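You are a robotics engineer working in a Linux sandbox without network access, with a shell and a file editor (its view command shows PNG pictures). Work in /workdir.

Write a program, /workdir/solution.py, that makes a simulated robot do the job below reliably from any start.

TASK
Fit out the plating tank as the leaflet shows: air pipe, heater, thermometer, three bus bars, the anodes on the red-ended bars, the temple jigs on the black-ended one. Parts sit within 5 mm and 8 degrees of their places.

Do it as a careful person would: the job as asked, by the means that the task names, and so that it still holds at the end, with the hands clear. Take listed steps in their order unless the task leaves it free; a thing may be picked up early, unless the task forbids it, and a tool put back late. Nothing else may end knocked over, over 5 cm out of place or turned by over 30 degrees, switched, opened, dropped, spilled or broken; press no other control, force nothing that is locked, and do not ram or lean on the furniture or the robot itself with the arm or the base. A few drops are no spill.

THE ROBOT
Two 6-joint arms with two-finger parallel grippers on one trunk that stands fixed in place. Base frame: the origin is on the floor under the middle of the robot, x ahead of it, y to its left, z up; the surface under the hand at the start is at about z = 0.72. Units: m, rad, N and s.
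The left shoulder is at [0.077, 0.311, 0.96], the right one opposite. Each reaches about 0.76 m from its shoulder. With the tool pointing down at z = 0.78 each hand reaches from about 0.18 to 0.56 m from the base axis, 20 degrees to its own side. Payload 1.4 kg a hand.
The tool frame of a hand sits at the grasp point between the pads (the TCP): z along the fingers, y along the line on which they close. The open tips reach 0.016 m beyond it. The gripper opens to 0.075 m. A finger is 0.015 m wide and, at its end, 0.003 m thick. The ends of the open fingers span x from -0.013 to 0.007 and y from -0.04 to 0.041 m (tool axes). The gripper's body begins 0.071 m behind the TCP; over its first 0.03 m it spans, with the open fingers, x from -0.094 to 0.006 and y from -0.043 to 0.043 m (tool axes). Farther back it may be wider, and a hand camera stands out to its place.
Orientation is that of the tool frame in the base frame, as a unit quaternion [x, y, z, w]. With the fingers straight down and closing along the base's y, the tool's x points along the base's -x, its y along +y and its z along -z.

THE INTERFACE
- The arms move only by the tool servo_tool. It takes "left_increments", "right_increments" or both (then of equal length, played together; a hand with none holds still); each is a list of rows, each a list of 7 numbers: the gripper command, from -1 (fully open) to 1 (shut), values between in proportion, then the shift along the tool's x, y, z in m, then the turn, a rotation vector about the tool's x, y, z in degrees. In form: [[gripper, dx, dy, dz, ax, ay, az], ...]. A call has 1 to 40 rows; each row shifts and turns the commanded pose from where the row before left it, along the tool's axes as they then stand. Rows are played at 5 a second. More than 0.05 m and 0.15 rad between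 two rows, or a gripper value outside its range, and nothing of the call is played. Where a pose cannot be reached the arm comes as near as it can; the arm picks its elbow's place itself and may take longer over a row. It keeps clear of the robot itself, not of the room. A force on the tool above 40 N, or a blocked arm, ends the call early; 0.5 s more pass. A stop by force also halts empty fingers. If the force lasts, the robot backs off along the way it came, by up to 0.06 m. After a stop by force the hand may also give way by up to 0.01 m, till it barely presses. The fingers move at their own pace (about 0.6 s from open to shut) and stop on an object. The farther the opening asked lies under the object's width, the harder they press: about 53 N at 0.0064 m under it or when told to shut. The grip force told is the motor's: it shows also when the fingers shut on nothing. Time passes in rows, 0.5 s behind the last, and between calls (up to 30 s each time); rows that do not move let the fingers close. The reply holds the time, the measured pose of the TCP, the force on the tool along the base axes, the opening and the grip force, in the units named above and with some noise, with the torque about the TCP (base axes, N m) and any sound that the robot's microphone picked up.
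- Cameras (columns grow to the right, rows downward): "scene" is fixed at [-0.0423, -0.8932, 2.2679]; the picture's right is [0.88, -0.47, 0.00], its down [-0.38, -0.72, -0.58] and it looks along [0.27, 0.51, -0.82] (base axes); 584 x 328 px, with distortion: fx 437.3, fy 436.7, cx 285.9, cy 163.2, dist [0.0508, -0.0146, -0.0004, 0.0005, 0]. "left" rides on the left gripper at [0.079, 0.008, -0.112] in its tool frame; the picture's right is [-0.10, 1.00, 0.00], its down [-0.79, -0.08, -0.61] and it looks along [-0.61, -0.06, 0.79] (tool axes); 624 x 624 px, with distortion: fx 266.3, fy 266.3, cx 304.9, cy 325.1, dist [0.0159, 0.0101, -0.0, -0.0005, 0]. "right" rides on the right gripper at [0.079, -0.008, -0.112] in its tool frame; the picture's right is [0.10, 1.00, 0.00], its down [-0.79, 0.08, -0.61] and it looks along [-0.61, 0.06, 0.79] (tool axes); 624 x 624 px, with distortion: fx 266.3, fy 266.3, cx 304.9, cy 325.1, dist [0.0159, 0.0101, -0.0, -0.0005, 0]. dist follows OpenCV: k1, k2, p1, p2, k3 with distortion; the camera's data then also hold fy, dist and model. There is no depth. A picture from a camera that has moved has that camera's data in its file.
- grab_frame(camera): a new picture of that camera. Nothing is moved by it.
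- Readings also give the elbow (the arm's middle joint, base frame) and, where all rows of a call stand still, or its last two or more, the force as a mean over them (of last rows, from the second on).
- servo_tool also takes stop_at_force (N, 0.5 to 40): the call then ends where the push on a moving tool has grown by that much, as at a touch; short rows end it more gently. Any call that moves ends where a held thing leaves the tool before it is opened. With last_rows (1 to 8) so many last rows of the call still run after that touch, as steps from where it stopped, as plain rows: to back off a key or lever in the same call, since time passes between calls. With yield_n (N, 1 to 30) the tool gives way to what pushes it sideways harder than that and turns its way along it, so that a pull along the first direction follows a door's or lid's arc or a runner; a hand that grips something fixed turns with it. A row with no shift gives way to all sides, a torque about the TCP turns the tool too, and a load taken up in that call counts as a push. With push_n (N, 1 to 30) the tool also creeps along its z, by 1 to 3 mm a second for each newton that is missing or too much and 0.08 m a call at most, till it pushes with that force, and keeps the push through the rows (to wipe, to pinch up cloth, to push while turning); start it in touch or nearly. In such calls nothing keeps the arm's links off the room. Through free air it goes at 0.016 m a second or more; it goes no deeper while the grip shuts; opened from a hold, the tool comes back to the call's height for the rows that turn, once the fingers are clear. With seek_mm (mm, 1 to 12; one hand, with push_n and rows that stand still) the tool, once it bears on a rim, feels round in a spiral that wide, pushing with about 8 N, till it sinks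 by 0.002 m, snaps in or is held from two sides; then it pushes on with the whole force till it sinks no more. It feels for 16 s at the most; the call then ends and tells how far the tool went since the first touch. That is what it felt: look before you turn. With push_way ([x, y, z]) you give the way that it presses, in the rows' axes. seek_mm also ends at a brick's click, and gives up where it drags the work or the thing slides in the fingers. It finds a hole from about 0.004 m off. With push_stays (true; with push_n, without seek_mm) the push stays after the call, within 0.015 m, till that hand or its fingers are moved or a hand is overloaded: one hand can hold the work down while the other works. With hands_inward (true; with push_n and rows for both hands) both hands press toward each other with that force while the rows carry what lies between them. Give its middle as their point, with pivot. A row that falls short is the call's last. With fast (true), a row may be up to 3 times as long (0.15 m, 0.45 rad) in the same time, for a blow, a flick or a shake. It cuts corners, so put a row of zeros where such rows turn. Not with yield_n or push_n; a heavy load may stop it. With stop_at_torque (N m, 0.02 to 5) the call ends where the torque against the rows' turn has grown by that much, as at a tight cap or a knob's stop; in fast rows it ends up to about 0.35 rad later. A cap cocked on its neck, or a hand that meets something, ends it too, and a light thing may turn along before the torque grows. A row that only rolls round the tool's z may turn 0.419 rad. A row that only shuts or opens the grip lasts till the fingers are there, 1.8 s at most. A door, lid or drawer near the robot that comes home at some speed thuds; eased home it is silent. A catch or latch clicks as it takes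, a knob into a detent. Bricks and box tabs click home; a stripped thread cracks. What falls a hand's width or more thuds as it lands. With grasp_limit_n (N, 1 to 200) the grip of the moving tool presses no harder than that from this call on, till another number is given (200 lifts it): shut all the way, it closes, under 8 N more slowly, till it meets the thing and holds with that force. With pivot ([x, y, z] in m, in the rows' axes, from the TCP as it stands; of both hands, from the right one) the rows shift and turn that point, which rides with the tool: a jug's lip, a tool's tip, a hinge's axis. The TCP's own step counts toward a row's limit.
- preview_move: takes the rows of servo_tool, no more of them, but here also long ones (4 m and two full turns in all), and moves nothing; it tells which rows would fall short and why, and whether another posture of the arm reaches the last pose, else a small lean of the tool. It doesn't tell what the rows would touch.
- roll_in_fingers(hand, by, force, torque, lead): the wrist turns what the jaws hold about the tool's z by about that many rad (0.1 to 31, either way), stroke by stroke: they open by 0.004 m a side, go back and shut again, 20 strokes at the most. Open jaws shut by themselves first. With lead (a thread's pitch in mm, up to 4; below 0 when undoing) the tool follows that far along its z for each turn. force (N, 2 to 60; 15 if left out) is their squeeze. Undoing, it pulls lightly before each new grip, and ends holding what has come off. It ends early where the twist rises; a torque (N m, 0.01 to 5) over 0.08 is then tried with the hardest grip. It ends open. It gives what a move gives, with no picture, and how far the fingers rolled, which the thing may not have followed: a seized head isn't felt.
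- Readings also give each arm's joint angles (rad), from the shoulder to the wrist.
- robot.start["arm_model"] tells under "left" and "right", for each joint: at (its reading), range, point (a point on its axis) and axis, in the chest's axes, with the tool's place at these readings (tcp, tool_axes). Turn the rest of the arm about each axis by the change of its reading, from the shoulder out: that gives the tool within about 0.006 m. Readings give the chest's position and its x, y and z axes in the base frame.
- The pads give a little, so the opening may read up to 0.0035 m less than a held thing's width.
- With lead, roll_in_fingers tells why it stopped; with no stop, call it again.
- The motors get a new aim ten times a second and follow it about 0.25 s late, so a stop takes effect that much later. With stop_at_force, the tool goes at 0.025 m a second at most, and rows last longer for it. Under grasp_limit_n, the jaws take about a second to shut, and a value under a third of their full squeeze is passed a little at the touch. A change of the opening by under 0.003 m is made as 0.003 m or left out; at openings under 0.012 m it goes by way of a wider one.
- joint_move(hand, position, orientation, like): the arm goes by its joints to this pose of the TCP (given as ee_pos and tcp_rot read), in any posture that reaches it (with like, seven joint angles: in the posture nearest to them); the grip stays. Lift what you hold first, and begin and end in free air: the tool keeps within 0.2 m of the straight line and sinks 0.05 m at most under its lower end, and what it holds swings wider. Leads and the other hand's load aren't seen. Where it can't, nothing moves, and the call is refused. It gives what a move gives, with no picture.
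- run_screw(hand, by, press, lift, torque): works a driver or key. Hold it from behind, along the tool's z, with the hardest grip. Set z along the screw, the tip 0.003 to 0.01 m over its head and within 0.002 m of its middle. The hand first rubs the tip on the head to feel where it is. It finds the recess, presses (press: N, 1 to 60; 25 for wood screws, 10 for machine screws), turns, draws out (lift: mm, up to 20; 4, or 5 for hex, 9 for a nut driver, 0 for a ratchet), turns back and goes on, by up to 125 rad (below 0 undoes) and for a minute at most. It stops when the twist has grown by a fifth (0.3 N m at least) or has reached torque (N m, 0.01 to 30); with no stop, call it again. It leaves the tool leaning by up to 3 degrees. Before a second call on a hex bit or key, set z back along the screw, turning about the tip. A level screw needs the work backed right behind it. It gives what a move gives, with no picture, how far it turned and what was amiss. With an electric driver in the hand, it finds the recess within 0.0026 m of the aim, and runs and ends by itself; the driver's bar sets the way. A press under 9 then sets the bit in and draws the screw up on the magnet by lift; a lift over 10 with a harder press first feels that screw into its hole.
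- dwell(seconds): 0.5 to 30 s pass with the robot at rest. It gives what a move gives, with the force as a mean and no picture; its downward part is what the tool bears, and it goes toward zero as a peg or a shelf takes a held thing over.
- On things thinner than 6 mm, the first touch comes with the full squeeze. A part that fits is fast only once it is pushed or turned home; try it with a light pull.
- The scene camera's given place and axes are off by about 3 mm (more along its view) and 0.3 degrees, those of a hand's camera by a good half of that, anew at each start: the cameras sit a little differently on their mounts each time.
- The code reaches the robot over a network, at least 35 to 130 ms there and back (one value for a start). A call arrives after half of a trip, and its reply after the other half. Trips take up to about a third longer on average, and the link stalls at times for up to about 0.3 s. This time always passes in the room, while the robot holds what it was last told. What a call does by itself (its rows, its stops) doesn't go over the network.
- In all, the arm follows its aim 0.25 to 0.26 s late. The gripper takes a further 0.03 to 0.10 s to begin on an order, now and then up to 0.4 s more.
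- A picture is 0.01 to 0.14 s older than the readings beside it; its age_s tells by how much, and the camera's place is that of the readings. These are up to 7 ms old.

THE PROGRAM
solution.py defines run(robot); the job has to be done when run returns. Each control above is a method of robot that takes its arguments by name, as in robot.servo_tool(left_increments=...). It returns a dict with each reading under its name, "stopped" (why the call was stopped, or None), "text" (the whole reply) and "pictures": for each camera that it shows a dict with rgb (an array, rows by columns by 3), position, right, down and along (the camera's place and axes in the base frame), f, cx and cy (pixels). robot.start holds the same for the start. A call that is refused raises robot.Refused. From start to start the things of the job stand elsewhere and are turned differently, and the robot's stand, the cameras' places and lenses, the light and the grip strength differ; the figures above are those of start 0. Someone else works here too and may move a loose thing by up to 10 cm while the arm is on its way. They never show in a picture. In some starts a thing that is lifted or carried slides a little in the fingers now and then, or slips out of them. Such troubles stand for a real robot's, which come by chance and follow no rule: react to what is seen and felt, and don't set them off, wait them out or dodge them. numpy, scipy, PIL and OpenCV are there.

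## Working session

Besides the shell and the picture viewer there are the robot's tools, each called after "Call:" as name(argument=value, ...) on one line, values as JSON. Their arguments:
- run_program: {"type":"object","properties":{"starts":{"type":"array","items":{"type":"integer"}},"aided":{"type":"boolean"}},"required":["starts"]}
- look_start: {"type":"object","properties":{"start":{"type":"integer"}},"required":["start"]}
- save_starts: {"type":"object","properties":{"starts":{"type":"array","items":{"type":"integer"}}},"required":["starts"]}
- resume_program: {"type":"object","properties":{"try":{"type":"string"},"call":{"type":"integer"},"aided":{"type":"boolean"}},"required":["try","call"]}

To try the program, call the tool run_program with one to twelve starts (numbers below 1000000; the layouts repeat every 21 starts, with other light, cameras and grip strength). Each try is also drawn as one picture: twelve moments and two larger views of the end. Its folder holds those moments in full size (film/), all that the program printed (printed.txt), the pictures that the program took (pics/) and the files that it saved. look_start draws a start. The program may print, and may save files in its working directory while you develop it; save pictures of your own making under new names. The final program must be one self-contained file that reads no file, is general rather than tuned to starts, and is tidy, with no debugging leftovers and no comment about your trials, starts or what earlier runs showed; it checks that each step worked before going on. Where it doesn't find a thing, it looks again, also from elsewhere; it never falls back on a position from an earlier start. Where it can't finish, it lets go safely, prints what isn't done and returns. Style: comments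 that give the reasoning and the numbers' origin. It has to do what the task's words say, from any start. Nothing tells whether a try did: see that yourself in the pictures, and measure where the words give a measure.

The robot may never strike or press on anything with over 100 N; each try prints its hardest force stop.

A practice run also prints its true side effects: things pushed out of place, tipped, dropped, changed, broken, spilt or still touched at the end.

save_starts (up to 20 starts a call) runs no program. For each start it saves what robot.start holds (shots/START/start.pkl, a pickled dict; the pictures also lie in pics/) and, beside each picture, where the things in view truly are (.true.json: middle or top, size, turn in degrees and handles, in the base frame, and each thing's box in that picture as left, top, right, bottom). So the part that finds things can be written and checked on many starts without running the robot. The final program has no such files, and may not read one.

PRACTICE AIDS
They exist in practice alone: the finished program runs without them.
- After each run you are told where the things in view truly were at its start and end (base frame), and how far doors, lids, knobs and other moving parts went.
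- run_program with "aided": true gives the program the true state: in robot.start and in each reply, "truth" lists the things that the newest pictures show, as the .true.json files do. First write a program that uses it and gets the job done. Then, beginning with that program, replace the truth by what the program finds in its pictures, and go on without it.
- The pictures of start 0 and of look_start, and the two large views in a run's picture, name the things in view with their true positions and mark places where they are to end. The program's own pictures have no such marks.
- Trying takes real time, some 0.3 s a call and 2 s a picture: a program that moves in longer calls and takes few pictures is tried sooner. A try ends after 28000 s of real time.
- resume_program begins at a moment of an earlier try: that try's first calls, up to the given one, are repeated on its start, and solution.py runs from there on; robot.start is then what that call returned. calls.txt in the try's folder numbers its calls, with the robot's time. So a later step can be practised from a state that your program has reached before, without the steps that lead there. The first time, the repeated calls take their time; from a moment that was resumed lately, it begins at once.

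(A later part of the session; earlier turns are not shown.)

```bash
cd /workdir && ls && wc -l src/*.py && cat src/80_job.py
```

```text
dev
m
pics
runs
shots
snap.pkl
solution.py
src
start0
trace.txt
v
  221 src/10_geometry.py
  126 src/20_models.py
   55 src/25_kinds.py
  227 src/30_vision.py
   72 src/40_linkage.py
  171 src/50_belief.py
  157 src/55_arm.py
  322 src/60_scene.py
   95 src/70_planner.py
  326 src/80_job.py
 1772 total
# -------------------------------------------------------------------- the job

PARKED = {"left": hand_at((320, 420, 1030), 0, 15), "right": hand_at((320, -420, 1030), 0, 15)}
LOOKOUTS = {"left": [hand_at((370, 220, 1050), 0, 12), hand_at((430, 100, 1030), -25, 25),
                     hand_at((370, 330, 1050), -15, 12)],
            "right": [hand_at((370, -250, 1050), 0, 12), hand_at((430, -130, 1020), 25, 25),
                      hand_at((370, -380, 1050), 10, 12)]}
HOVER = 0.93  # a hand this high clears everything on the table by 30 mm

# A part, its seat, a name for the step, and free seats where it can wait for a new grip.
Step = collections.namedtuple("Step", "part seat name spare_seats", defaults=[()])


class Job:
    def __init__(self, robot):
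        self.belief = Belief()
        self.arms = self.left, self.right = [Arm(robot, self.belief, side) for side in ("left", "right")]
        self.scene = Scene(self.belief, self.arms)
        self.planner = Planner(self.scene)
        self.busy = self.left  # the arm that moved last

    # -- looking

    def look(self, arm, without=None):
        """Take a picture and measure what it shows, but for a part that is to be measured by itself."""
        self.view = arm.picture()
        self.supports = self.scene.anchor(self.view, arm.camera, (arm.held, without))

    def lookouts(self):
        """Look from one lookout after the other, with each hand in turn."""
        for number, arm in itertools.product(range(3), self.arms):
            self.travel(arm, LOOKOUTS[arm.side][number])
            self.look(arm)
            yield number, arm

    def survey(self):
        """Find everything. Two pictures with each hand also teach the belief that arm's errors."""
        scene = self.scene
        near = {self.left: [scene.tank, scene.anode_stand, scene.holder],
                self.right: [scene.tank, scene.rest, scene.jig_stand, scene.pipe]}
        for number, arm in self.lookouts():
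            for thing in scene.fixtures + [scene.pipe]:
                if thing.lost and (number or thing in near[arm]):
                    scene.search_table(self.view, arm.camera, thing)
            if scene.rest.located and scene.bars[0].shape is BAR:
                scene.tell_bars_apart(self.view, arm.camera)
            if number and arm is self.right and all(t.located and t.shape is not BAR for t in scene.things):
                return
        raise Stuck("not to be made out: " + ", ".join(t.name for t in scene.things if t.lost or t.shape is BAR))

    def find_fixture(self, fixture):
        for _, arm in self.lookouts():
            self.scene.search_table(self.view, arm.camera, fixture)
            if fixture.located:
                return
        raise Stuck("the %s is not to be seen" % fixture.name)

    def find_part(self, step):
        """Look for a part that has fallen or is not where it was: from where the hand is, then from elsewhere."""
        part, scene = step.part, self.scene
        seats = [seat for seat in dict.fromkeys((part.seat, part.home, step.seat, *step.spare_seats)) if seat]
        self.look(self.busy)
        for _, arm in itertools.chain([(0, self.busy)], self.lookouts()):
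            scene.search_seats(self.view, arm.camera, part, seats)
            if part.lost and part is scene.pipe:
                scene.search_table(self.view, arm.camera, part)
            if part.located:
                return
        raise Stuck("the %s is not to be seen" % part.name)

    def check_source(self, arm, part):
        """Look at a part that is about to be taken."""
        expected, fixture = part.pose, part.parent
        self.look(arm, part)
        if not self.scene.observe_resting(self.view, arm.camera, part):
            fixture_gone = fixture in self.scene.fixtures and self.supports.get(fixture, 0) < SEEN
            (fixture if fixture_gone else part).lost = True
            raise Trouble("the %s is not where it was" % part.name)
        if distance(part.pose, expected) > 12 * MM or angle_between(part.pose, expected) > 8:
            raise Trouble("the %s has been moved" % part.name)

    def check_hold(self, arm):
        """Look at the part in the hand, which may have slid or fallen out."""
        part, expected = arm.held, arm.held.value
        self.look(arm)
        if arm.opening < 2:
            raise Trouble("the %s has fallen out of the hand" % part.name)
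        if not self.scene.observe_held(self.view, arm):
            raise Trouble("the %s cannot be made out in the hand" % part.name)
        if distance(part.value, expected) > 6 * MM or angle_between(part.value, expected) > 5:
            raise Trouble("the %s has slid in the fingers" % part.name)

    def check_seat(self, arm, seat):
        """Look at the part in the hand and at where it is going."""
        expected = seat.pose
        self.check_hold(arm)
        if self.supports.get(seat.fixture, SEEN) < SEEN:
            seat.fixture.lost = True
            raise Trouble("the %s is not where it was" % seat.fixture.name)
        if distance(seat.pose, expected) > 12 * MM:
            raise Trouble("the %s has been moved" % seat.fixture.name)

    # -- moving

    def travel(self, arm, goal):
        """Through free air, with the other hand out of the way."""
        other = self.left if arm is self.right else self.right
        if goal is not PARKED[arm.side] and distance(other.hand.pose, PARKED[other.side]) > 40 * MM:
            self.travel(other, PARKED[other.side])
        self.busy = arm
        if not arm.in_step:
            arm.get_in_step()
        arm.go(self.planner.route(arm, goal))

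    def withdraw(self, arm):
        """Straight up, until the hand and its load are above the rest or the arm's reach ends."""
        if arm.held and arm.opening < 2:  # shut fingers: the part has fallen out
            arm.held.hand_to(self.scene.table)
            arm.held.lost, arm.held = True, None
        here = arm.hand.pose
        lowest = apply(arm.held.pose, arm.held.shape.corners)[:, 2].min() if arm.held else here[2, 3] - 0.06
        heights = [h for h in range(8, int((0.865 - lowest) / MM), 4) if arm.links.margin(raised(here, h)) > 3 * MM]
        if heights:
            arm.creep(here, raised(here, heights[-1]), arm.FINGERTIPS, 10)

    # -- one part

    def pick(self, part, plan):
        arm, kind = plan.arm, part.kind

        def grasp(height=0):
            return raised(part.pose @ turn("x", plan.skew) @ plan.grip, height)

        arm.grip = 1 - kind.opening / 37.5
        self.travel(arm, grasp(max(45, (HOVER - grasp()[2, 3]) / MM)))
        self.check_source(arm, part)
        arm.go([grasp(38)])
        self.check_source(arm, part)
        if not arm.creep(grasp(38), grasp(), arm.FINGERTIPS, 5):
            raise Trouble("something is in the fingers' way")
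        self.check_source(arm, part)
        arm.settle(grasp(), arm.FINGERTIPS, 1.5)
        arm.open_to(0)
        if not kind.width - 3.5 < arm.opening < kind.width + 1.5:
            arm.open_to(kind.opening)
            raise Trouble("the fingers did not close on the %s" % part.name)
        self.scene.take(arm, part, plan.skew)
        self.check_hold(arm)
        way = [M @ inv(part.value) for M in poses_out(part.pose, kind, part.seat)]
        for start, end, stop in zip(way, way[1:], kind.way_out):
            if not arm.creep(start, end, apply(part.value, kind.tips), stop[3]):
                break
        arm.links.shake(size=2)
        part.loosen(slack(0.5, 0.2, 0.5, 0.5, 1, 0.5), inv(part.value))
        self.check_hold(arm)
        if distance(arm.hand.pose, way[-1]) > 15 * MM:
            raise Trouble("the %s does not come free" % part.name)

    def lower(self, plan, passed):
        """Bring the part down into its seat, with a look at each stop. The stops are noted in passed."""
        arm, seat, part = plan.arm, plan.seat, plan.arm.held
        kind, last = part.kind, len(part.kind.way_in) - 1

        def tool(stop):
            # The way starts 12 mm early, for the trims to settle, and ends a little below the seat.
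            extra = {-1: 12, last: -1.5}.get(stop, 0)
            return raised(poses_in(seat, kind, plan.lean)[max(stop, 0)] @ inv(part.value), extra)

        self.travel(arm, tool(-1))
        part.loosen(slack(0.3, 0.1, 0.3, 0.3, 0.5, 0.3), inv(part.value))
        for stop in range(last + 1):
            self.check_seat(arm, seat)
            passed.append(arm.hand.pose)
            if not arm.creep(tool(stop - 1), tool(stop), apply(part.value, kind.tips), kind.way_in[stop][3]):
                break
        self.check_seat(arm, seat)
        seated = apply(poses_in(seat, kind, plan.lean)[last], kind.tips)
        if (apply(part.pose, kind.tips) - seated)[:, 2].max() > 3.5 * MM:
            raise Trouble("the %s is held up on its way in" % part.name)

    def put(self, plan):
        arm, seat, part, passed = plan.arm, plan.seat, plan.arm.held, []
        try:
            self.lower(plan, passed)
        except Trouble:
            for tool in passed[:0:-1]:  # back out the way it came in
                if arm.opening > 2 and tool[2, 3] > arm.hand.pose[2, 3] + 2 * MM:
                    arm.creep(arm.hand.pose, tool, apply(part.value, part.kind.tips), 8)
            raise
        arm.open_to(part.kind.opening)
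        self.scene.leave(arm, seat)
        arm.creep(arm.hand.pose, raised(arm.hand.pose, 36), arm.FINGERTIPS, 12)
        self.look(arm, part)
        part.lost = not self.scene.observe_resting(self.view, arm.camera, part)

    def free_seats(self, step):
        """The seats where this part could wait for a new grip."""
        part = step.part
        return [seat for seat in (*step.spare_seats, part.home or part.seat) if not part.sits_in(seat)
                and clearance([(part.shape, raised(seat.pose, 2))], self.scene.shapes([part])) > -2 * MM]

    def plan(self, step):
        """Straight to the seat, unless it is clearly easier by way of a free place, with a new grip there."""
        part, transfer = step.part, self.planner.transfer
        direct = transfer(part, step.seat, part.pose)
        options = [(direct.cost, direct)] if direct else []
        for seat in self.free_seats(step):
            legs = transfer(part, seat, part.pose), transfer(part, step.seat, seat.pose)
            if all(legs):
                options.append((max(leg.cost for leg in legs) + 2, legs[0]))
        if not options:
            part.lost = True  # it may have been measured wrongly
            raise Trouble("no hand reaches with the %s" % part.name)
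        return min(options, key=lambda option: option[0])[1]

    def replan(self, step, goal):
        """For a part that is in the hand already: on to its goal if that is still in reach."""
        part, goals = step.part, [goal, *self.free_seats(step)]
        # A part that has slid toward the fingertips goes back for a new grip, if that is the shorter way.
        if distance(inv(part.value), inv(self.busy.first_hold)) > 6 * MM:
            if distance(part.pose, part.seat.pose) < distance(part.pose, goal.pose):
                goals.insert(0, part.seat)
        for seat in goals:
            plan = self.planner.transfer(part, seat)
            if plan:
                return plan
        raise Stuck("the %s cannot be set down as it is held" % part.name)

    def install(self, step):
        """Bring a part to its seat, taking up again from wherever something went wrong."""
        part, plan = step.part, None
        for _ in range(12):
            try:
                for fixture in self.scene.fixtures:
                    if fixture.lost:
                        self.find_fixture(fixture)
                if part.lost:
                    self.find_part(step)
                if part.sits_in(step.seat):
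                    return
                if self.busy.held:
                    plan = self.replan(step, plan.seat)
                else:
                    plan = self.plan(step)
                    self.pick(part, plan)
                self.put(plan)
            except Trouble as trouble:
                print("Trying again: %s." % trouble)
            self.withdraw(self.busy)
        raise Stuck("the %s would not go into its place" % part.name)

    # -- the whole

    def steps(self):
        """The leaflet's steps in order. Places are in the tank's frame, from the leaflet's plan view."""
        scene, tank = self.scene, self.scene.tank
        far, near, black = sorted(scene.bars, key=lambda bar: bar.shape is BLACK_BAR)
        # The far anodes go first, so that no hand has to reach over a hung one. Only the left
        # hand may reach the anodes' stand and only the right one their places: they can
        # change hands at the near left place, which is filled last.
        places = [(far, 50, "far right"), (far, -50, "far left"), (near, 50, "near right"), (near, -50, "near left")]
        return [Step(scene.pipe, Seat(tank, 0, 0, 7.8), "air pipe"),
                Step(scene.heater, Seat(tank, -111, 26, 118), "heater"),
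                Step(scene.thermometer, Seat(tank, 111, 26, 118), "thermometer"),
                Step(far, Seat(tank, 0, 48, 117.7), "far red bar"),
                Step(black, Seat(tank, 0, 0, 117.7), "black bar"),
                Step(near, Seat(tank, 0, -48, 117.7), "near red bar"),
                *[Step(anode, BarSeat(tank, bar, u), name + " anode", (BarSeat(tank, near, -50),))
                  for anode, (bar, u, name) in zip(scene.anodes, places)],
                Step(scene.jigs[0], BarSeat(tank, black, 60), "right jig"),
                Step(scene.jigs[1], BarSeat(tank, black, -60), "left jig")]

    def audit(self, steps):
        """Look these steps over from both sides, and mend them: a later one may have knocked a part out of place."""
        seen = set()
        for arm in self.arms:
            self.travel(arm, LOOKOUTS[arm.side][1])
            self.look(arm)
            seen |= {step for step in steps if self.scene.observe_resting(self.view, arm.camera, step.part)}
        for step in steps:
            step.part.lost = step not in seen
            self.install(step)

    def fit_out(self):
        self.survey()
        pipe, *steps = self.steps()
        rods, bars, hooks = steps[:2], steps[2:5], steps[5:]
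        for step in [pipe] + rods + bars:
            self.install(step)
        self.audit(bars)  # while nothing hangs on them yet
        for step in hooks:
            self.install(step)
        self.audit(rods + hooks)

    def let_go(self, arm):
        """Put the part back where it came from; failing that, lower it until it rests on something."""
        plan = self.planner.transfer(arm.held, arm.held.seat)
        with contextlib.suppress(Trouble):
            if plan:
                self.put(plan)
        if arm.held:
            part, here = arm.held, arm.hand.pose
            height = apply(part.pose, part.shape.corners)[:, 2].min() - TABLE
            arm.creep(here, raised(here, -height / MM), arm.FINGERTIPS, 5)
            arm.open_to(part.kind.opening)
            part.hand_to(self.scene.table)
            arm.held = None
        self.withdraw(arm)

    def finish(self):
        """Empty and park the hands, and say what is left to do."""
        if self.busy.held:
            self.let_go(self.busy)
        with contextlib.suppress(Trouble):
            self.travel(self.busy, PARKED[self.busy.side])
        left_over = [step.name for step in self.steps() if not step.part.sits_in(step.seat)]
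        print("Not done: %s." % ", ".join(left_over) if left_over else "The tank is fitted out.")


def run(robot):
    job = Job(robot)
    try:
        job.fit_out()
    except (Stuck, Trouble, robot.Refused) as reason:
        print("Giving up: %s." % reason)
    job.finish()
```

```bash
cd /workdir && cat src/10_geometry.py src/20_models.py src/25_kinds.py
```

```text
import collections
import contextlib
import functools
import itertools

import cv2
import numpy as np
from scipy.linalg import block_diag
from scipy.spatial import ConvexHull, cKDTree
from scipy.spatial.transform import Rotation

MM = 1e-3
TABLE = 0.72


# ---------------------------------------------------------------- rigid poses

def pose(R=np.eye(3), p=(0, 0, 0)):
    M = np.eye(4)
    M[:3, :3], M[:3, 3] = R, p
    return M


def shift(x=0.0, y=0.0, z=0.0):
    """A pure shift, in millimetres."""
    return pose(p=np.array([x, y, z]) * MM)


def rot(vector):
    return cv2.Rodrigues(np.asarray(vector, float))[0]


def rotvec(R):
    return Rotation.from_matrix(R[:3, :3]).as_rotvec()


def turn(axis, degrees):
    """A pure turn about 'x', 'y' or 'z'."""
    return pose(rot(np.eye(3)["xyz".index(axis)] * np.radians(degrees)))


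def inv(M):
    return pose(M[:3, :3].T, -M[:3, :3].T @ M[:3, 3])


def apply(M, points):
    return np.asarray(points) @ M[:3, :3].T + M[:3, 3]


def unit(v):
    return v / np.maximum(np.linalg.norm(v, axis=-1, keepdims=True), 1e-12)


def screw(x):
    """The pose reached by the small motion x = (shift, turn); for one motion or many."""
    v, w = x[..., :3], x[..., 3:]
    M = np.zeros(x.shape[:-1] + (4, 4))
    M[..., :3, :3], M[..., 3, 3] = Rotation.from_rotvec(w).as_matrix(), 1
    M[..., :3, 3] = v + np.cross(w, v / 2 + np.cross(w, v) / 6)
    return M


def adjoint(M):
    """The matrix that takes a small motion from M's own frame to the frame outside."""
    A = np.kron(np.eye(2), M[:3, :3])
    A[:3, 3:] = np.cross(M[:3, 3], M[:3, :3].T).T
    return A


def between(A, B, share):
    """The pose that share of the straight way from A to B."""
    D = inv(A) @ B
    return A @ pose(rot(share * rotvec(D)), share * D[:3, 3])


def slack(x, y, z, about_x, about_y, about_z):
    """Standard deviations of a pose, given in mm and degrees."""
    return np.r_[np.array([x, y, z]) * MM, np.radians([about_x, about_y, about_z])]


def angle_between(A, B):
    return np.degrees(np.linalg.norm(rotvec(A[:3, :3].T @ B[:3, :3])))


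def distance(A, B):
    return np.linalg.norm(A[:3, 3] - B[:3, 3])


def yaw_of(M):
    return np.degrees(np.arctan2(M[1, 0], M[0, 0]))


def on_table(x, y, yaw):
    return pose(p=(x, y, TABLE)) @ turn("z", yaw)


# --------------------------------------------------------------------- shapes

class Solid:
    """The convex hull of some points (mm), with sample points along its edges.

    A sample is (point, tangent, radius, two face normals). Its radius is zero on a
    crease; on a cylinder it is the signed way from the axis out to the outline."""

    def __init__(self, points, creases=True):
        self.corners = np.array(points, float) * MM
        planes = ConvexHull(self.corners).equations
        first = [i for i, p in enumerate(planes) if (planes[:i, :3] @ p[:3] < 1 - 1e-7).all()]
        self.planes = planes[first]
        self.samples = []
        if creases:
            on = np.abs(self.corners @ self.planes[:, :3].T + self.planes[:, 3]) < 1e-7
            for i, j in itertools.combinations(range(len(on)), 2):
                faces = self.planes[on[i] & on[j], :3]
                if len(faces) == 2:
                    self.samples += line(points[i], points[j], 0, *faces)


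def line(a, b, radius=0, n1=(0, 0, 0), n2=(0, 0, 0), step=2.5):
    a, b = np.array(a, float), np.array(b, float)
    count = max(1, int(np.linalg.norm(b - a) / step + 0.37))
    return [np.r_[(a + (b - a) * (k + 0.5) / count) * MM, unit(b - a), radius * MM, n1, n2]
            for k in range(count)]


def spokes(axis, count):
    e1 = unit(np.cross(axis, np.eye(3)[np.argmin(np.abs(axis) + [0, 0.01, 0.02])]))
    t = np.arange(count)[:, None] * 2 * np.pi / count
    return np.cos(t) * e1 + np.sin(t) * np.cross(axis, e1)


def circle(centre, radius, axis=(0, 0, 1)):
    return [np.r_[(np.array(centre) + radius * e) * MM, np.cross(axis, e), np.zeros(7)]
            for e in spokes(np.array(axis, float), max(10, int(2.6 * radius + 0.37)))]


def ball(centre, radius):
    """Outline samples of a sphere: from any side, some of them make up its lower half."""
    return [np.r_[np.array(centre) * MM, unit(e + [0, 0, rise]), radius * MM, np.zeros(6)]
            for rise in (-0.8, 0, 0.8) for e in spokes(np.array([0, 0, 1.0]), 6)]


def box(x, y, z, creases=True):
    return Solid(list(itertools.product(x, y, z)), creases)


def prism(x, outline, creases=True):
    """An outline in (y, z), drawn out from x[0] to x[1]."""
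    return Solid([(a, y, z) for a in x for y, z in outline], creases)


def rod(a, b, radius, rims=""):
    a, b = np.array(a, float), np.array(b, float)
    axis = unit(b - a)
    solid = Solid([end + radius * e for end in (a, b) for e in spokes(axis, 10)], False)
    solid.samples = line(a, b, radius) + line(a, b, -radius)
    if "a" in rims:
        solid.samples += circle(a, radius, -axis)
    if "b" in rims:
        solid.samples += circle(b, radius, axis)
    return solid


class Shape:
    """A union of solids, plus marks: edge samples that belong to no solid."""

    def __init__(self, solids, marks=()):
        self.solids = solids
        self.planes = np.tile([0, 0, 1.0, -1e3], (len(solids), 12, 1))
        for row, solid in zip(self.planes, solids):
            row[:len(solid.planes)] = solid.planes
        self.centres = np.array([s.corners.mean(0) for s in solids])
        self.radii = np.array([np.linalg.norm(s.corners - c, axis=1).max()
                               for s, c in zip(solids, self.centres)])
        self.corners = np.vstack([s.corners for s in solids])
        samples = np.array([x for s in solids for x in s.samples] + list(marks)).reshape(-1, 13)
        # A seam between two flush solids is no edge. Of the four quadrants round
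        # a true edge, one (convex) or three (concave) are filled.
        p, n1, n2 = samples[:, :3], samples[:, 7:10], samples[:, 10:]
        a, b = unit(n1 - n2), unit(n1 + n2)
        side1 = unit(n1 - n2 * (n1 * n2).sum(1, keepdims=True)) - 0.3 * n2
        side2 = unit(n2 - n1 * (n1 * n2).sum(1, keepdims=True)) - 0.3 * n1
        filled = sum((self.depth(p + 0.2 * MM * d) < 0).astype(int) for d in (side1, side2, b))
        self.samples = samples[(filled % 2 == 0) | ~a.any(1), :7]
        self.probes = np.vstack([samples[::2, [0, 1, 2, 6]], np.c_[self.corners, 0 * self.corners[:, 0]]])
        self.low, self.high = self.corners.min(0), self.corners.max(0)
        self.centre, self.size = (self.low + self.high) / 2, np.linalg.norm(self.high - self.low) / 2

    def depth(self, points):
        """A lower bound of each point's distance from the shape; below zero inside."""
        planes = self.planes.transpose(1, 0, 2).reshape(-1, 4)
        d = planes[:, :3] @ points.T + planes[:, 3:]
        return d.reshape(12, len(self.solids), len(points)).max(0).min(0)

    def hides(self, eye, points, grow=-0.25 * MM):
        """Which of the points this shape hides from the eye (all in its own frame)."""
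        rays, to = points - eye, self.centres - eye
        t = np.clip(rays @ to.T / (rays * rays).sum(1, keepdims=True), 0, 1)
        miss = (to * to).sum(1) - 2 * t * (rays @ to.T) + t * t * (rays * rays).sum(1, keepdims=True)
        i, s = np.nonzero(miss < (self.radii + abs(grow)) ** 2)
        slope = np.einsum("nfk,nk->nf", self.planes[s, :, :3], rays[i])
        t = -(self.planes[..., :3] @ eye + self.planes[..., 3] - grow)[s] / np.where(slope == 0, 1e-12, slope)
        enter = np.where(slope < 0, t, 0).max(1)
        leave = np.where(slope >= 0, t, 1).min(1)
        hidden = np.zeros(len(points), bool)
        hidden[i[np.maximum(enter, 0) < np.minimum(leave, 1)]] = True
        return hidden


def clearance(these, those, enough=20 * MM):
    """The narrowest gap between two lists of (shape, pose), counted up to enough."""
    least = enough
    for (a, A), (b, B) in itertools.product(these, those):
        if np.linalg.norm(apply(A, a.centre) - apply(B, b.centre)) > a.size + b.size + least:
            continue
        for probe, solid, M in ((a, b, inv(B) @ A), (b, a, inv(A) @ B)):
            points, radius = apply(M, probe.probes[:, :3]), np.abs(probe.probes[:, 3])
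            near = np.maximum(solid.low - points, points - solid.high).max(1) < least + radius
            if near.any():
                least = min(least, (solid.depth(points[near]) - radius[near]).min())
    return least
# --------------------------------------------------------- models of the things
#
# All sizes are in mm. They were measured by fitting these very models to hand-camera
# pictures from many sides, and are good to about 0.3 mm. In every thing's own frame x
# runs along its long side to the robot's right, y away from the robot and z up.

def both(low, high):
    """A range and its mirror image."""
    return (low, high), (-low, -high)


def tank_shape():
    """Walls with three chamfered notches at each end, two sockets, six studs on the floor."""
    solids, marks = [box((-125, 125), (-75, 75), (0, 7.8))], []
    for s in (-1, 1):
        end = (s * 125, s * 133)
        solids += [box((-125, 125), (s * 75, s * 83), (0, 118)), box(end, (-83, 83), (0, 110)),
                   box((s * 99, s * 125), (15, 36.8), (102, 118))]
        for t in (-1, 1):
            for outline in ([(3.6, 110), (3.6, 116), (5.6, 118), (42.4, 118), (44.4, 116), (44.4, 110)],
                            [(51.6, 110), (51.6, 116), (53.6, 118), (83, 118), (83, 110)]):
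                solids.append(prism(end, [(t * y, z) for y, z in outline]))
        marks += circle((s * 111, 26, 118), 6.7 if s < 0 else 3.4)
        stud = [(0, 7.8), (0, 12.8), (3.5, 17.7), (7, 17.7), (7, 7.8)]
        solids += [prism((x - 6, x + 6), [(s * (30.3 + a), z) for a, z in stud]) for x in (-50, 50)]
        solids.append(Solid([(s * (86.2 + a), y, z) for y in (-8, 8) for a, z in stud]))
    return Shape(solids, marks)


def stand_shape(half_length):
    """Two rails, as thick as a bus bar, on four posts."""
    post = half_length - 7.5
    solids = [box((-half_length, half_length), (-59.7, 59.7), (0, 11.5))]
    for y in (-35, 35):
        solids.append(box((-post, post), (y - 3, y + 3), (102.4, 117.5)))
        solids += [box(x, (y - 7.7, y + 7.7), (11.5, 119.7)) for x in both(post, half_length - 0.2)]
    return Shape(solids)


def holder_shape():
    solids = [box((-54.8, 54.8), (-29.8, 29.8), (0, 11.6)), box((-47.3, 47.3), (-15.8, 15.8), (82.1, 103.7))]
    return Shape(solids + [box(x, (-15.8, 15.8), (11.6, 103.7)) for x in both(47.3, 54.8)])


def rest_shape():
    solids = [box((-104, 104), (-43.7, 43.7), (0, 4.6))]
    for x in both(96, 104):
        solids.append(box(x, (-43.7, 43.7), (4.6, 12.3)))
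        solids += [box(x, y, (12.3, 17.9)) for y in both(5.4, 24.6) + both(35.4, 43.7)]
    return Shape(solids)


def hook(strap):
    """Tab, bridge, strap and chamfered lip. The origin is where the bridge rests on a bar."""
    x = (-8.9, 8.9)
    return [box(x, (-2.8, 2.8), (3, 27.8)), box(x, (-6.9, 6.9), (0, 3)), box(x, (4, 6.9), (-strap, 0)),
            prism(x, [(-4, 0), (-6.9, 0), (-6.9, -13.6), (-4, -8.8)])]


def upright(low, high, radius, rims="", x=0, y=0):
    return rod((x, y, low), (x, y, high), radius, rims)


def pipe_shape():
    """A flat loop, its origin under the middle, and a riser with a collar."""
    runs = [(-80, 24, 80, 24), (-108, -24, 80, -24), (-80, -24, -80, 24), (80, -24, 80, 24)]
    riser = [(5.1, 118.8, 4.9, ""), (118.8, 142, 7.9, "ab"), (142, 154.3, 3.5, "b")]
    return Shape([rod((a, b, 5.1), (c, d, 5.1), 4.9) for a, b, c, d in runs]
                 + [upright(*piece, x=-108, y=-24) for piece in riser])


def bar_shape(hook_place=None):
    """A flat bar with end caps. Two white rings, 25 mm apart, mark each hook's place."""
    solids = [box((-136, 136), (-2.9, 2.9), (-7.7, 7.7))]
    solids += [box(x, (-5.6, 5.6), (-9.3, 9.3)) for x in both(136, 159.3)]
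    ring, marks = [(-3.1, -7.7), (-3.1, 7.9), (3.1, 7.9), (3.1, -7.7)], []
    for s, edge in itertools.product((-1, 1), (-13.5, -11.5, 11.5, 13.5) if hook_place else ()):
        for a, b, step in zip(ring, ring[1:], (4, 1, 4)):
            marks += line((s * hook_place + edge, *a), (s * hook_place + edge, *b), step=step)
    return Shape(solids, marks)


def finger_shape(s):
    """A wedge with a straight edge on the camera's side, and its slide. The pad stands out to y = 0."""
    tip, middle, root = ([(x, s * y, z) for x in (back, 6) for y in (1.2, thick)]
                         for z, back, thick in ((16, -5, 3), (-30, -33, 12), (-62, -62, 23)))
    return Shape([Solid(tip + middle), Solid(middle + root),
                  box((-92, 8), (-s * 35, s * 23), (-74, -66)), box((-92, 8), (s * 1.2, s * 23), (-66, -61))])


TANK = tank_shape()
ANODE_STAND = stand_shape(82)
JIG_STAND = stand_shape(74)
HOLDER = holder_shape()
BAR_REST = rest_shape()
PIPE = pipe_shape()
HEATER = Shape([upright(0, 29.6, 11.9, "ab"), upright(29.6, 36, 6.9, "b"), upright(-80, 0, 5.9)],
               ball((0, 0, -80), 5.9))
THERMOMETER = Shape([upright(0, 14, 7.8, "a"), upright(14, 27.8, 13.3, "ab"), upright(-83.3, 0, 2.7)],
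                    ball((0, 0, -83.3), 2.7))
BAR, RED_BAR, BLACK_BAR = bar_shape(), bar_shape(50), bar_shape(60)
ANODE = Shape(hook(46) + [box((-24.8, 24.8), (6.9, 11.9), (-93.8, -24))])
JIG = Shape(hook(93.6) + [box((-52, 52), (6.9, 8.9), (z - 2, z + 2)) for z in (-40, -56, -72, -88)])

# The hand, in the tool frame: fingers, body with motor and wrist, camera on its stick.
FINGERS = finger_shape(1), finger_shape(-1)
PALM = Shape([box((-94, 9), (-44, 44), (-90, -71)), rod((-44, 0, -90), (-44, 0, -200), 31)])
CAMERA = Shape([rod((-15, 0, -125), (79, 0, -118), 12), box((66, 99), (-21, 21), (-135, -104))])
LIMB = Shape([rod((-20, 0, 0), (280, 0, 0), 38)])  # upper arm or forearm

# The furniture, in the base frame: the table, the leaflet on its bench at the back, and
# the shelf that carries the robot's arms.
FURNITURE = Shape([box((280, 950), (-750, 600), (680, 720)), box((685, 950), (-320, 180), (720, 845)),
                   Solid([(x, y, z) for y in (-290, 150) for x, z in ((690, 840), (950, 840), (885, 1110))]),
                   box((-50, 165), (-430, 430), (850, 895))])


def hand_shapes(tool, opening):
    return [(PALM, tool), (FINGERS[0], tool @ shift(y=opening / 2)), (FINGERS[1], tool @ shift(y=-opening / 2))]


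def hand_at(point, azimuth, tilt):
    """The tool at a point (mm), its fingers leaning from straight down toward the azimuth.

    The fingers close level, and the camera is on the side that they point away from."""
    return shift(*point) @ turn("z", azimuth) @ turn("y", 180 - tilt)
# ------------------------------------------------- how each part is handled

class Kind:
    """Lengths are in mm, in the part's own frame.

    The pads close on width at point, from one of the azimuths. way_out leads from the
    seat up into free air and way_in back down. Their rows are (u, v, height, step): a
    place to stop at and the length of the steps that lead there. u counts away from the
    fixture's middle. tips are the points that have to be right on the way. Let go, the
    part tilts by hang and has so much play in its seat. Where the reach is short, it may
    lean toward the robot by one of the leans, about a point pivots[n] below it at stop n.
    Where room is short, the pads may tip it toward the robot by one of the skews as they close."""

    def __init__(self, point, width, azimuths, way_out, way_in, tips, play, hang=0, leans=(0,), pivots=(), skews=(0,)):
        self.point, self.width, self.opening = np.array(point) * MM, width, width + 16
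        self.way_out, self.way_in, self.tips = way_out, way_in, np.array(tips) * MM
        self.play, self.hang, self.leans, self.pivots, self.skews = play, hang, leans, pivots, skews
        self.grips = np.array([hand_at(point, azimuth, tilt) for azimuth in azimuths for tilt in range(10, 58, 3)])


def straight(*stops):
    return [(0, 0, height, step) for height, step in stops]


def rod_kind(width):
    """Heater and thermometer reach 86 mm into holes with under a millimetre to spare."""
    return Kind((0, 0, 21), width, range(0, 360, 10), straight((9, 3), (96, 8)),
                straight((108, 3), (93, 3), (76, 2.5), (0, 8)), [(0, 0, -85)], slack(0.5, 0.5, 0.3, 1, 1, 0.1))


def hook_kind(way_down, tip, hang, inward=0, **leaning):
    """A hook passes its bar a little behind its seat, so that strap and plate clear it. Before
    its lip, which is 14 mm long, gets there, it is drawn in until the strap touches the bar."""
    return Kind((0, 0, 21.5), 17.8, (90,), [(0, 0, 16, 4), (-inward, 1, 26, 5), (-inward, 1, 106, 12)],
                [(-inward, *stop) for stop in way_down] + [(0, -1.5, 22, 5), (0, 0, 0, 3)],
                [tip], slack(2, 0.6, 0.3, 1.3, 0.3, 1), hang, **leaning)


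KINDS = {
    "air pipe": Kind((-108, -24, 130), 15.8, range(0, 360, 10), straight((25, 8)),
                     straight((125, 4), (60, 12), (20, 8), (0, 3)), [(-80, -24, 0), (80, 24, 0)],
                     slack(1.2, 1.2, 0.3, 0.7, 0.3, 0.8)),
    "heater": rod_kind(23.8),
    "thermometer": rod_kind(26.6),
    # The far bar lies beyond the reach of an upright hand. Leaning, it still finds its
    # notches by their chamfers, and it rights itself when let go. Its upper edge is kept
    # clear of the dial and the heater's head first, its lower edge over the notches later.
    "bus bar": Kind((0, 0, 6), 5.8, (0, 180), straight((12, 4), (45, 12)),
                    straight((45, 3), (24, 5), (16, 3), (9, 3), (0, 2.5)), [(-129, 0, -8), (129, 0, -8)],
                    slack(2, 0.7, 0.3, 0.6, 0.1, 0.3), leans=range(0, 35, 2), pivots=(-3, -2, 2, 7, 7.7),
                    skews=(0, 6, 12)),
    "anode": hook_kind([(3.5, 110, 4), (3.5, 42, 10)], (0, 0, -10), -4, leans=(0, 4, 8, 12), pivots=(110,)),
    # A jig's wires would graze the heater's head or the dial: it comes down 11 mm farther in.
    "jig": hook_kind([(2, 114, 3), (2, 102, 3), (2, 86, 3), (1.5, 44, 10)], (0, 5, -50), -2.2, inward=11),
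}
```

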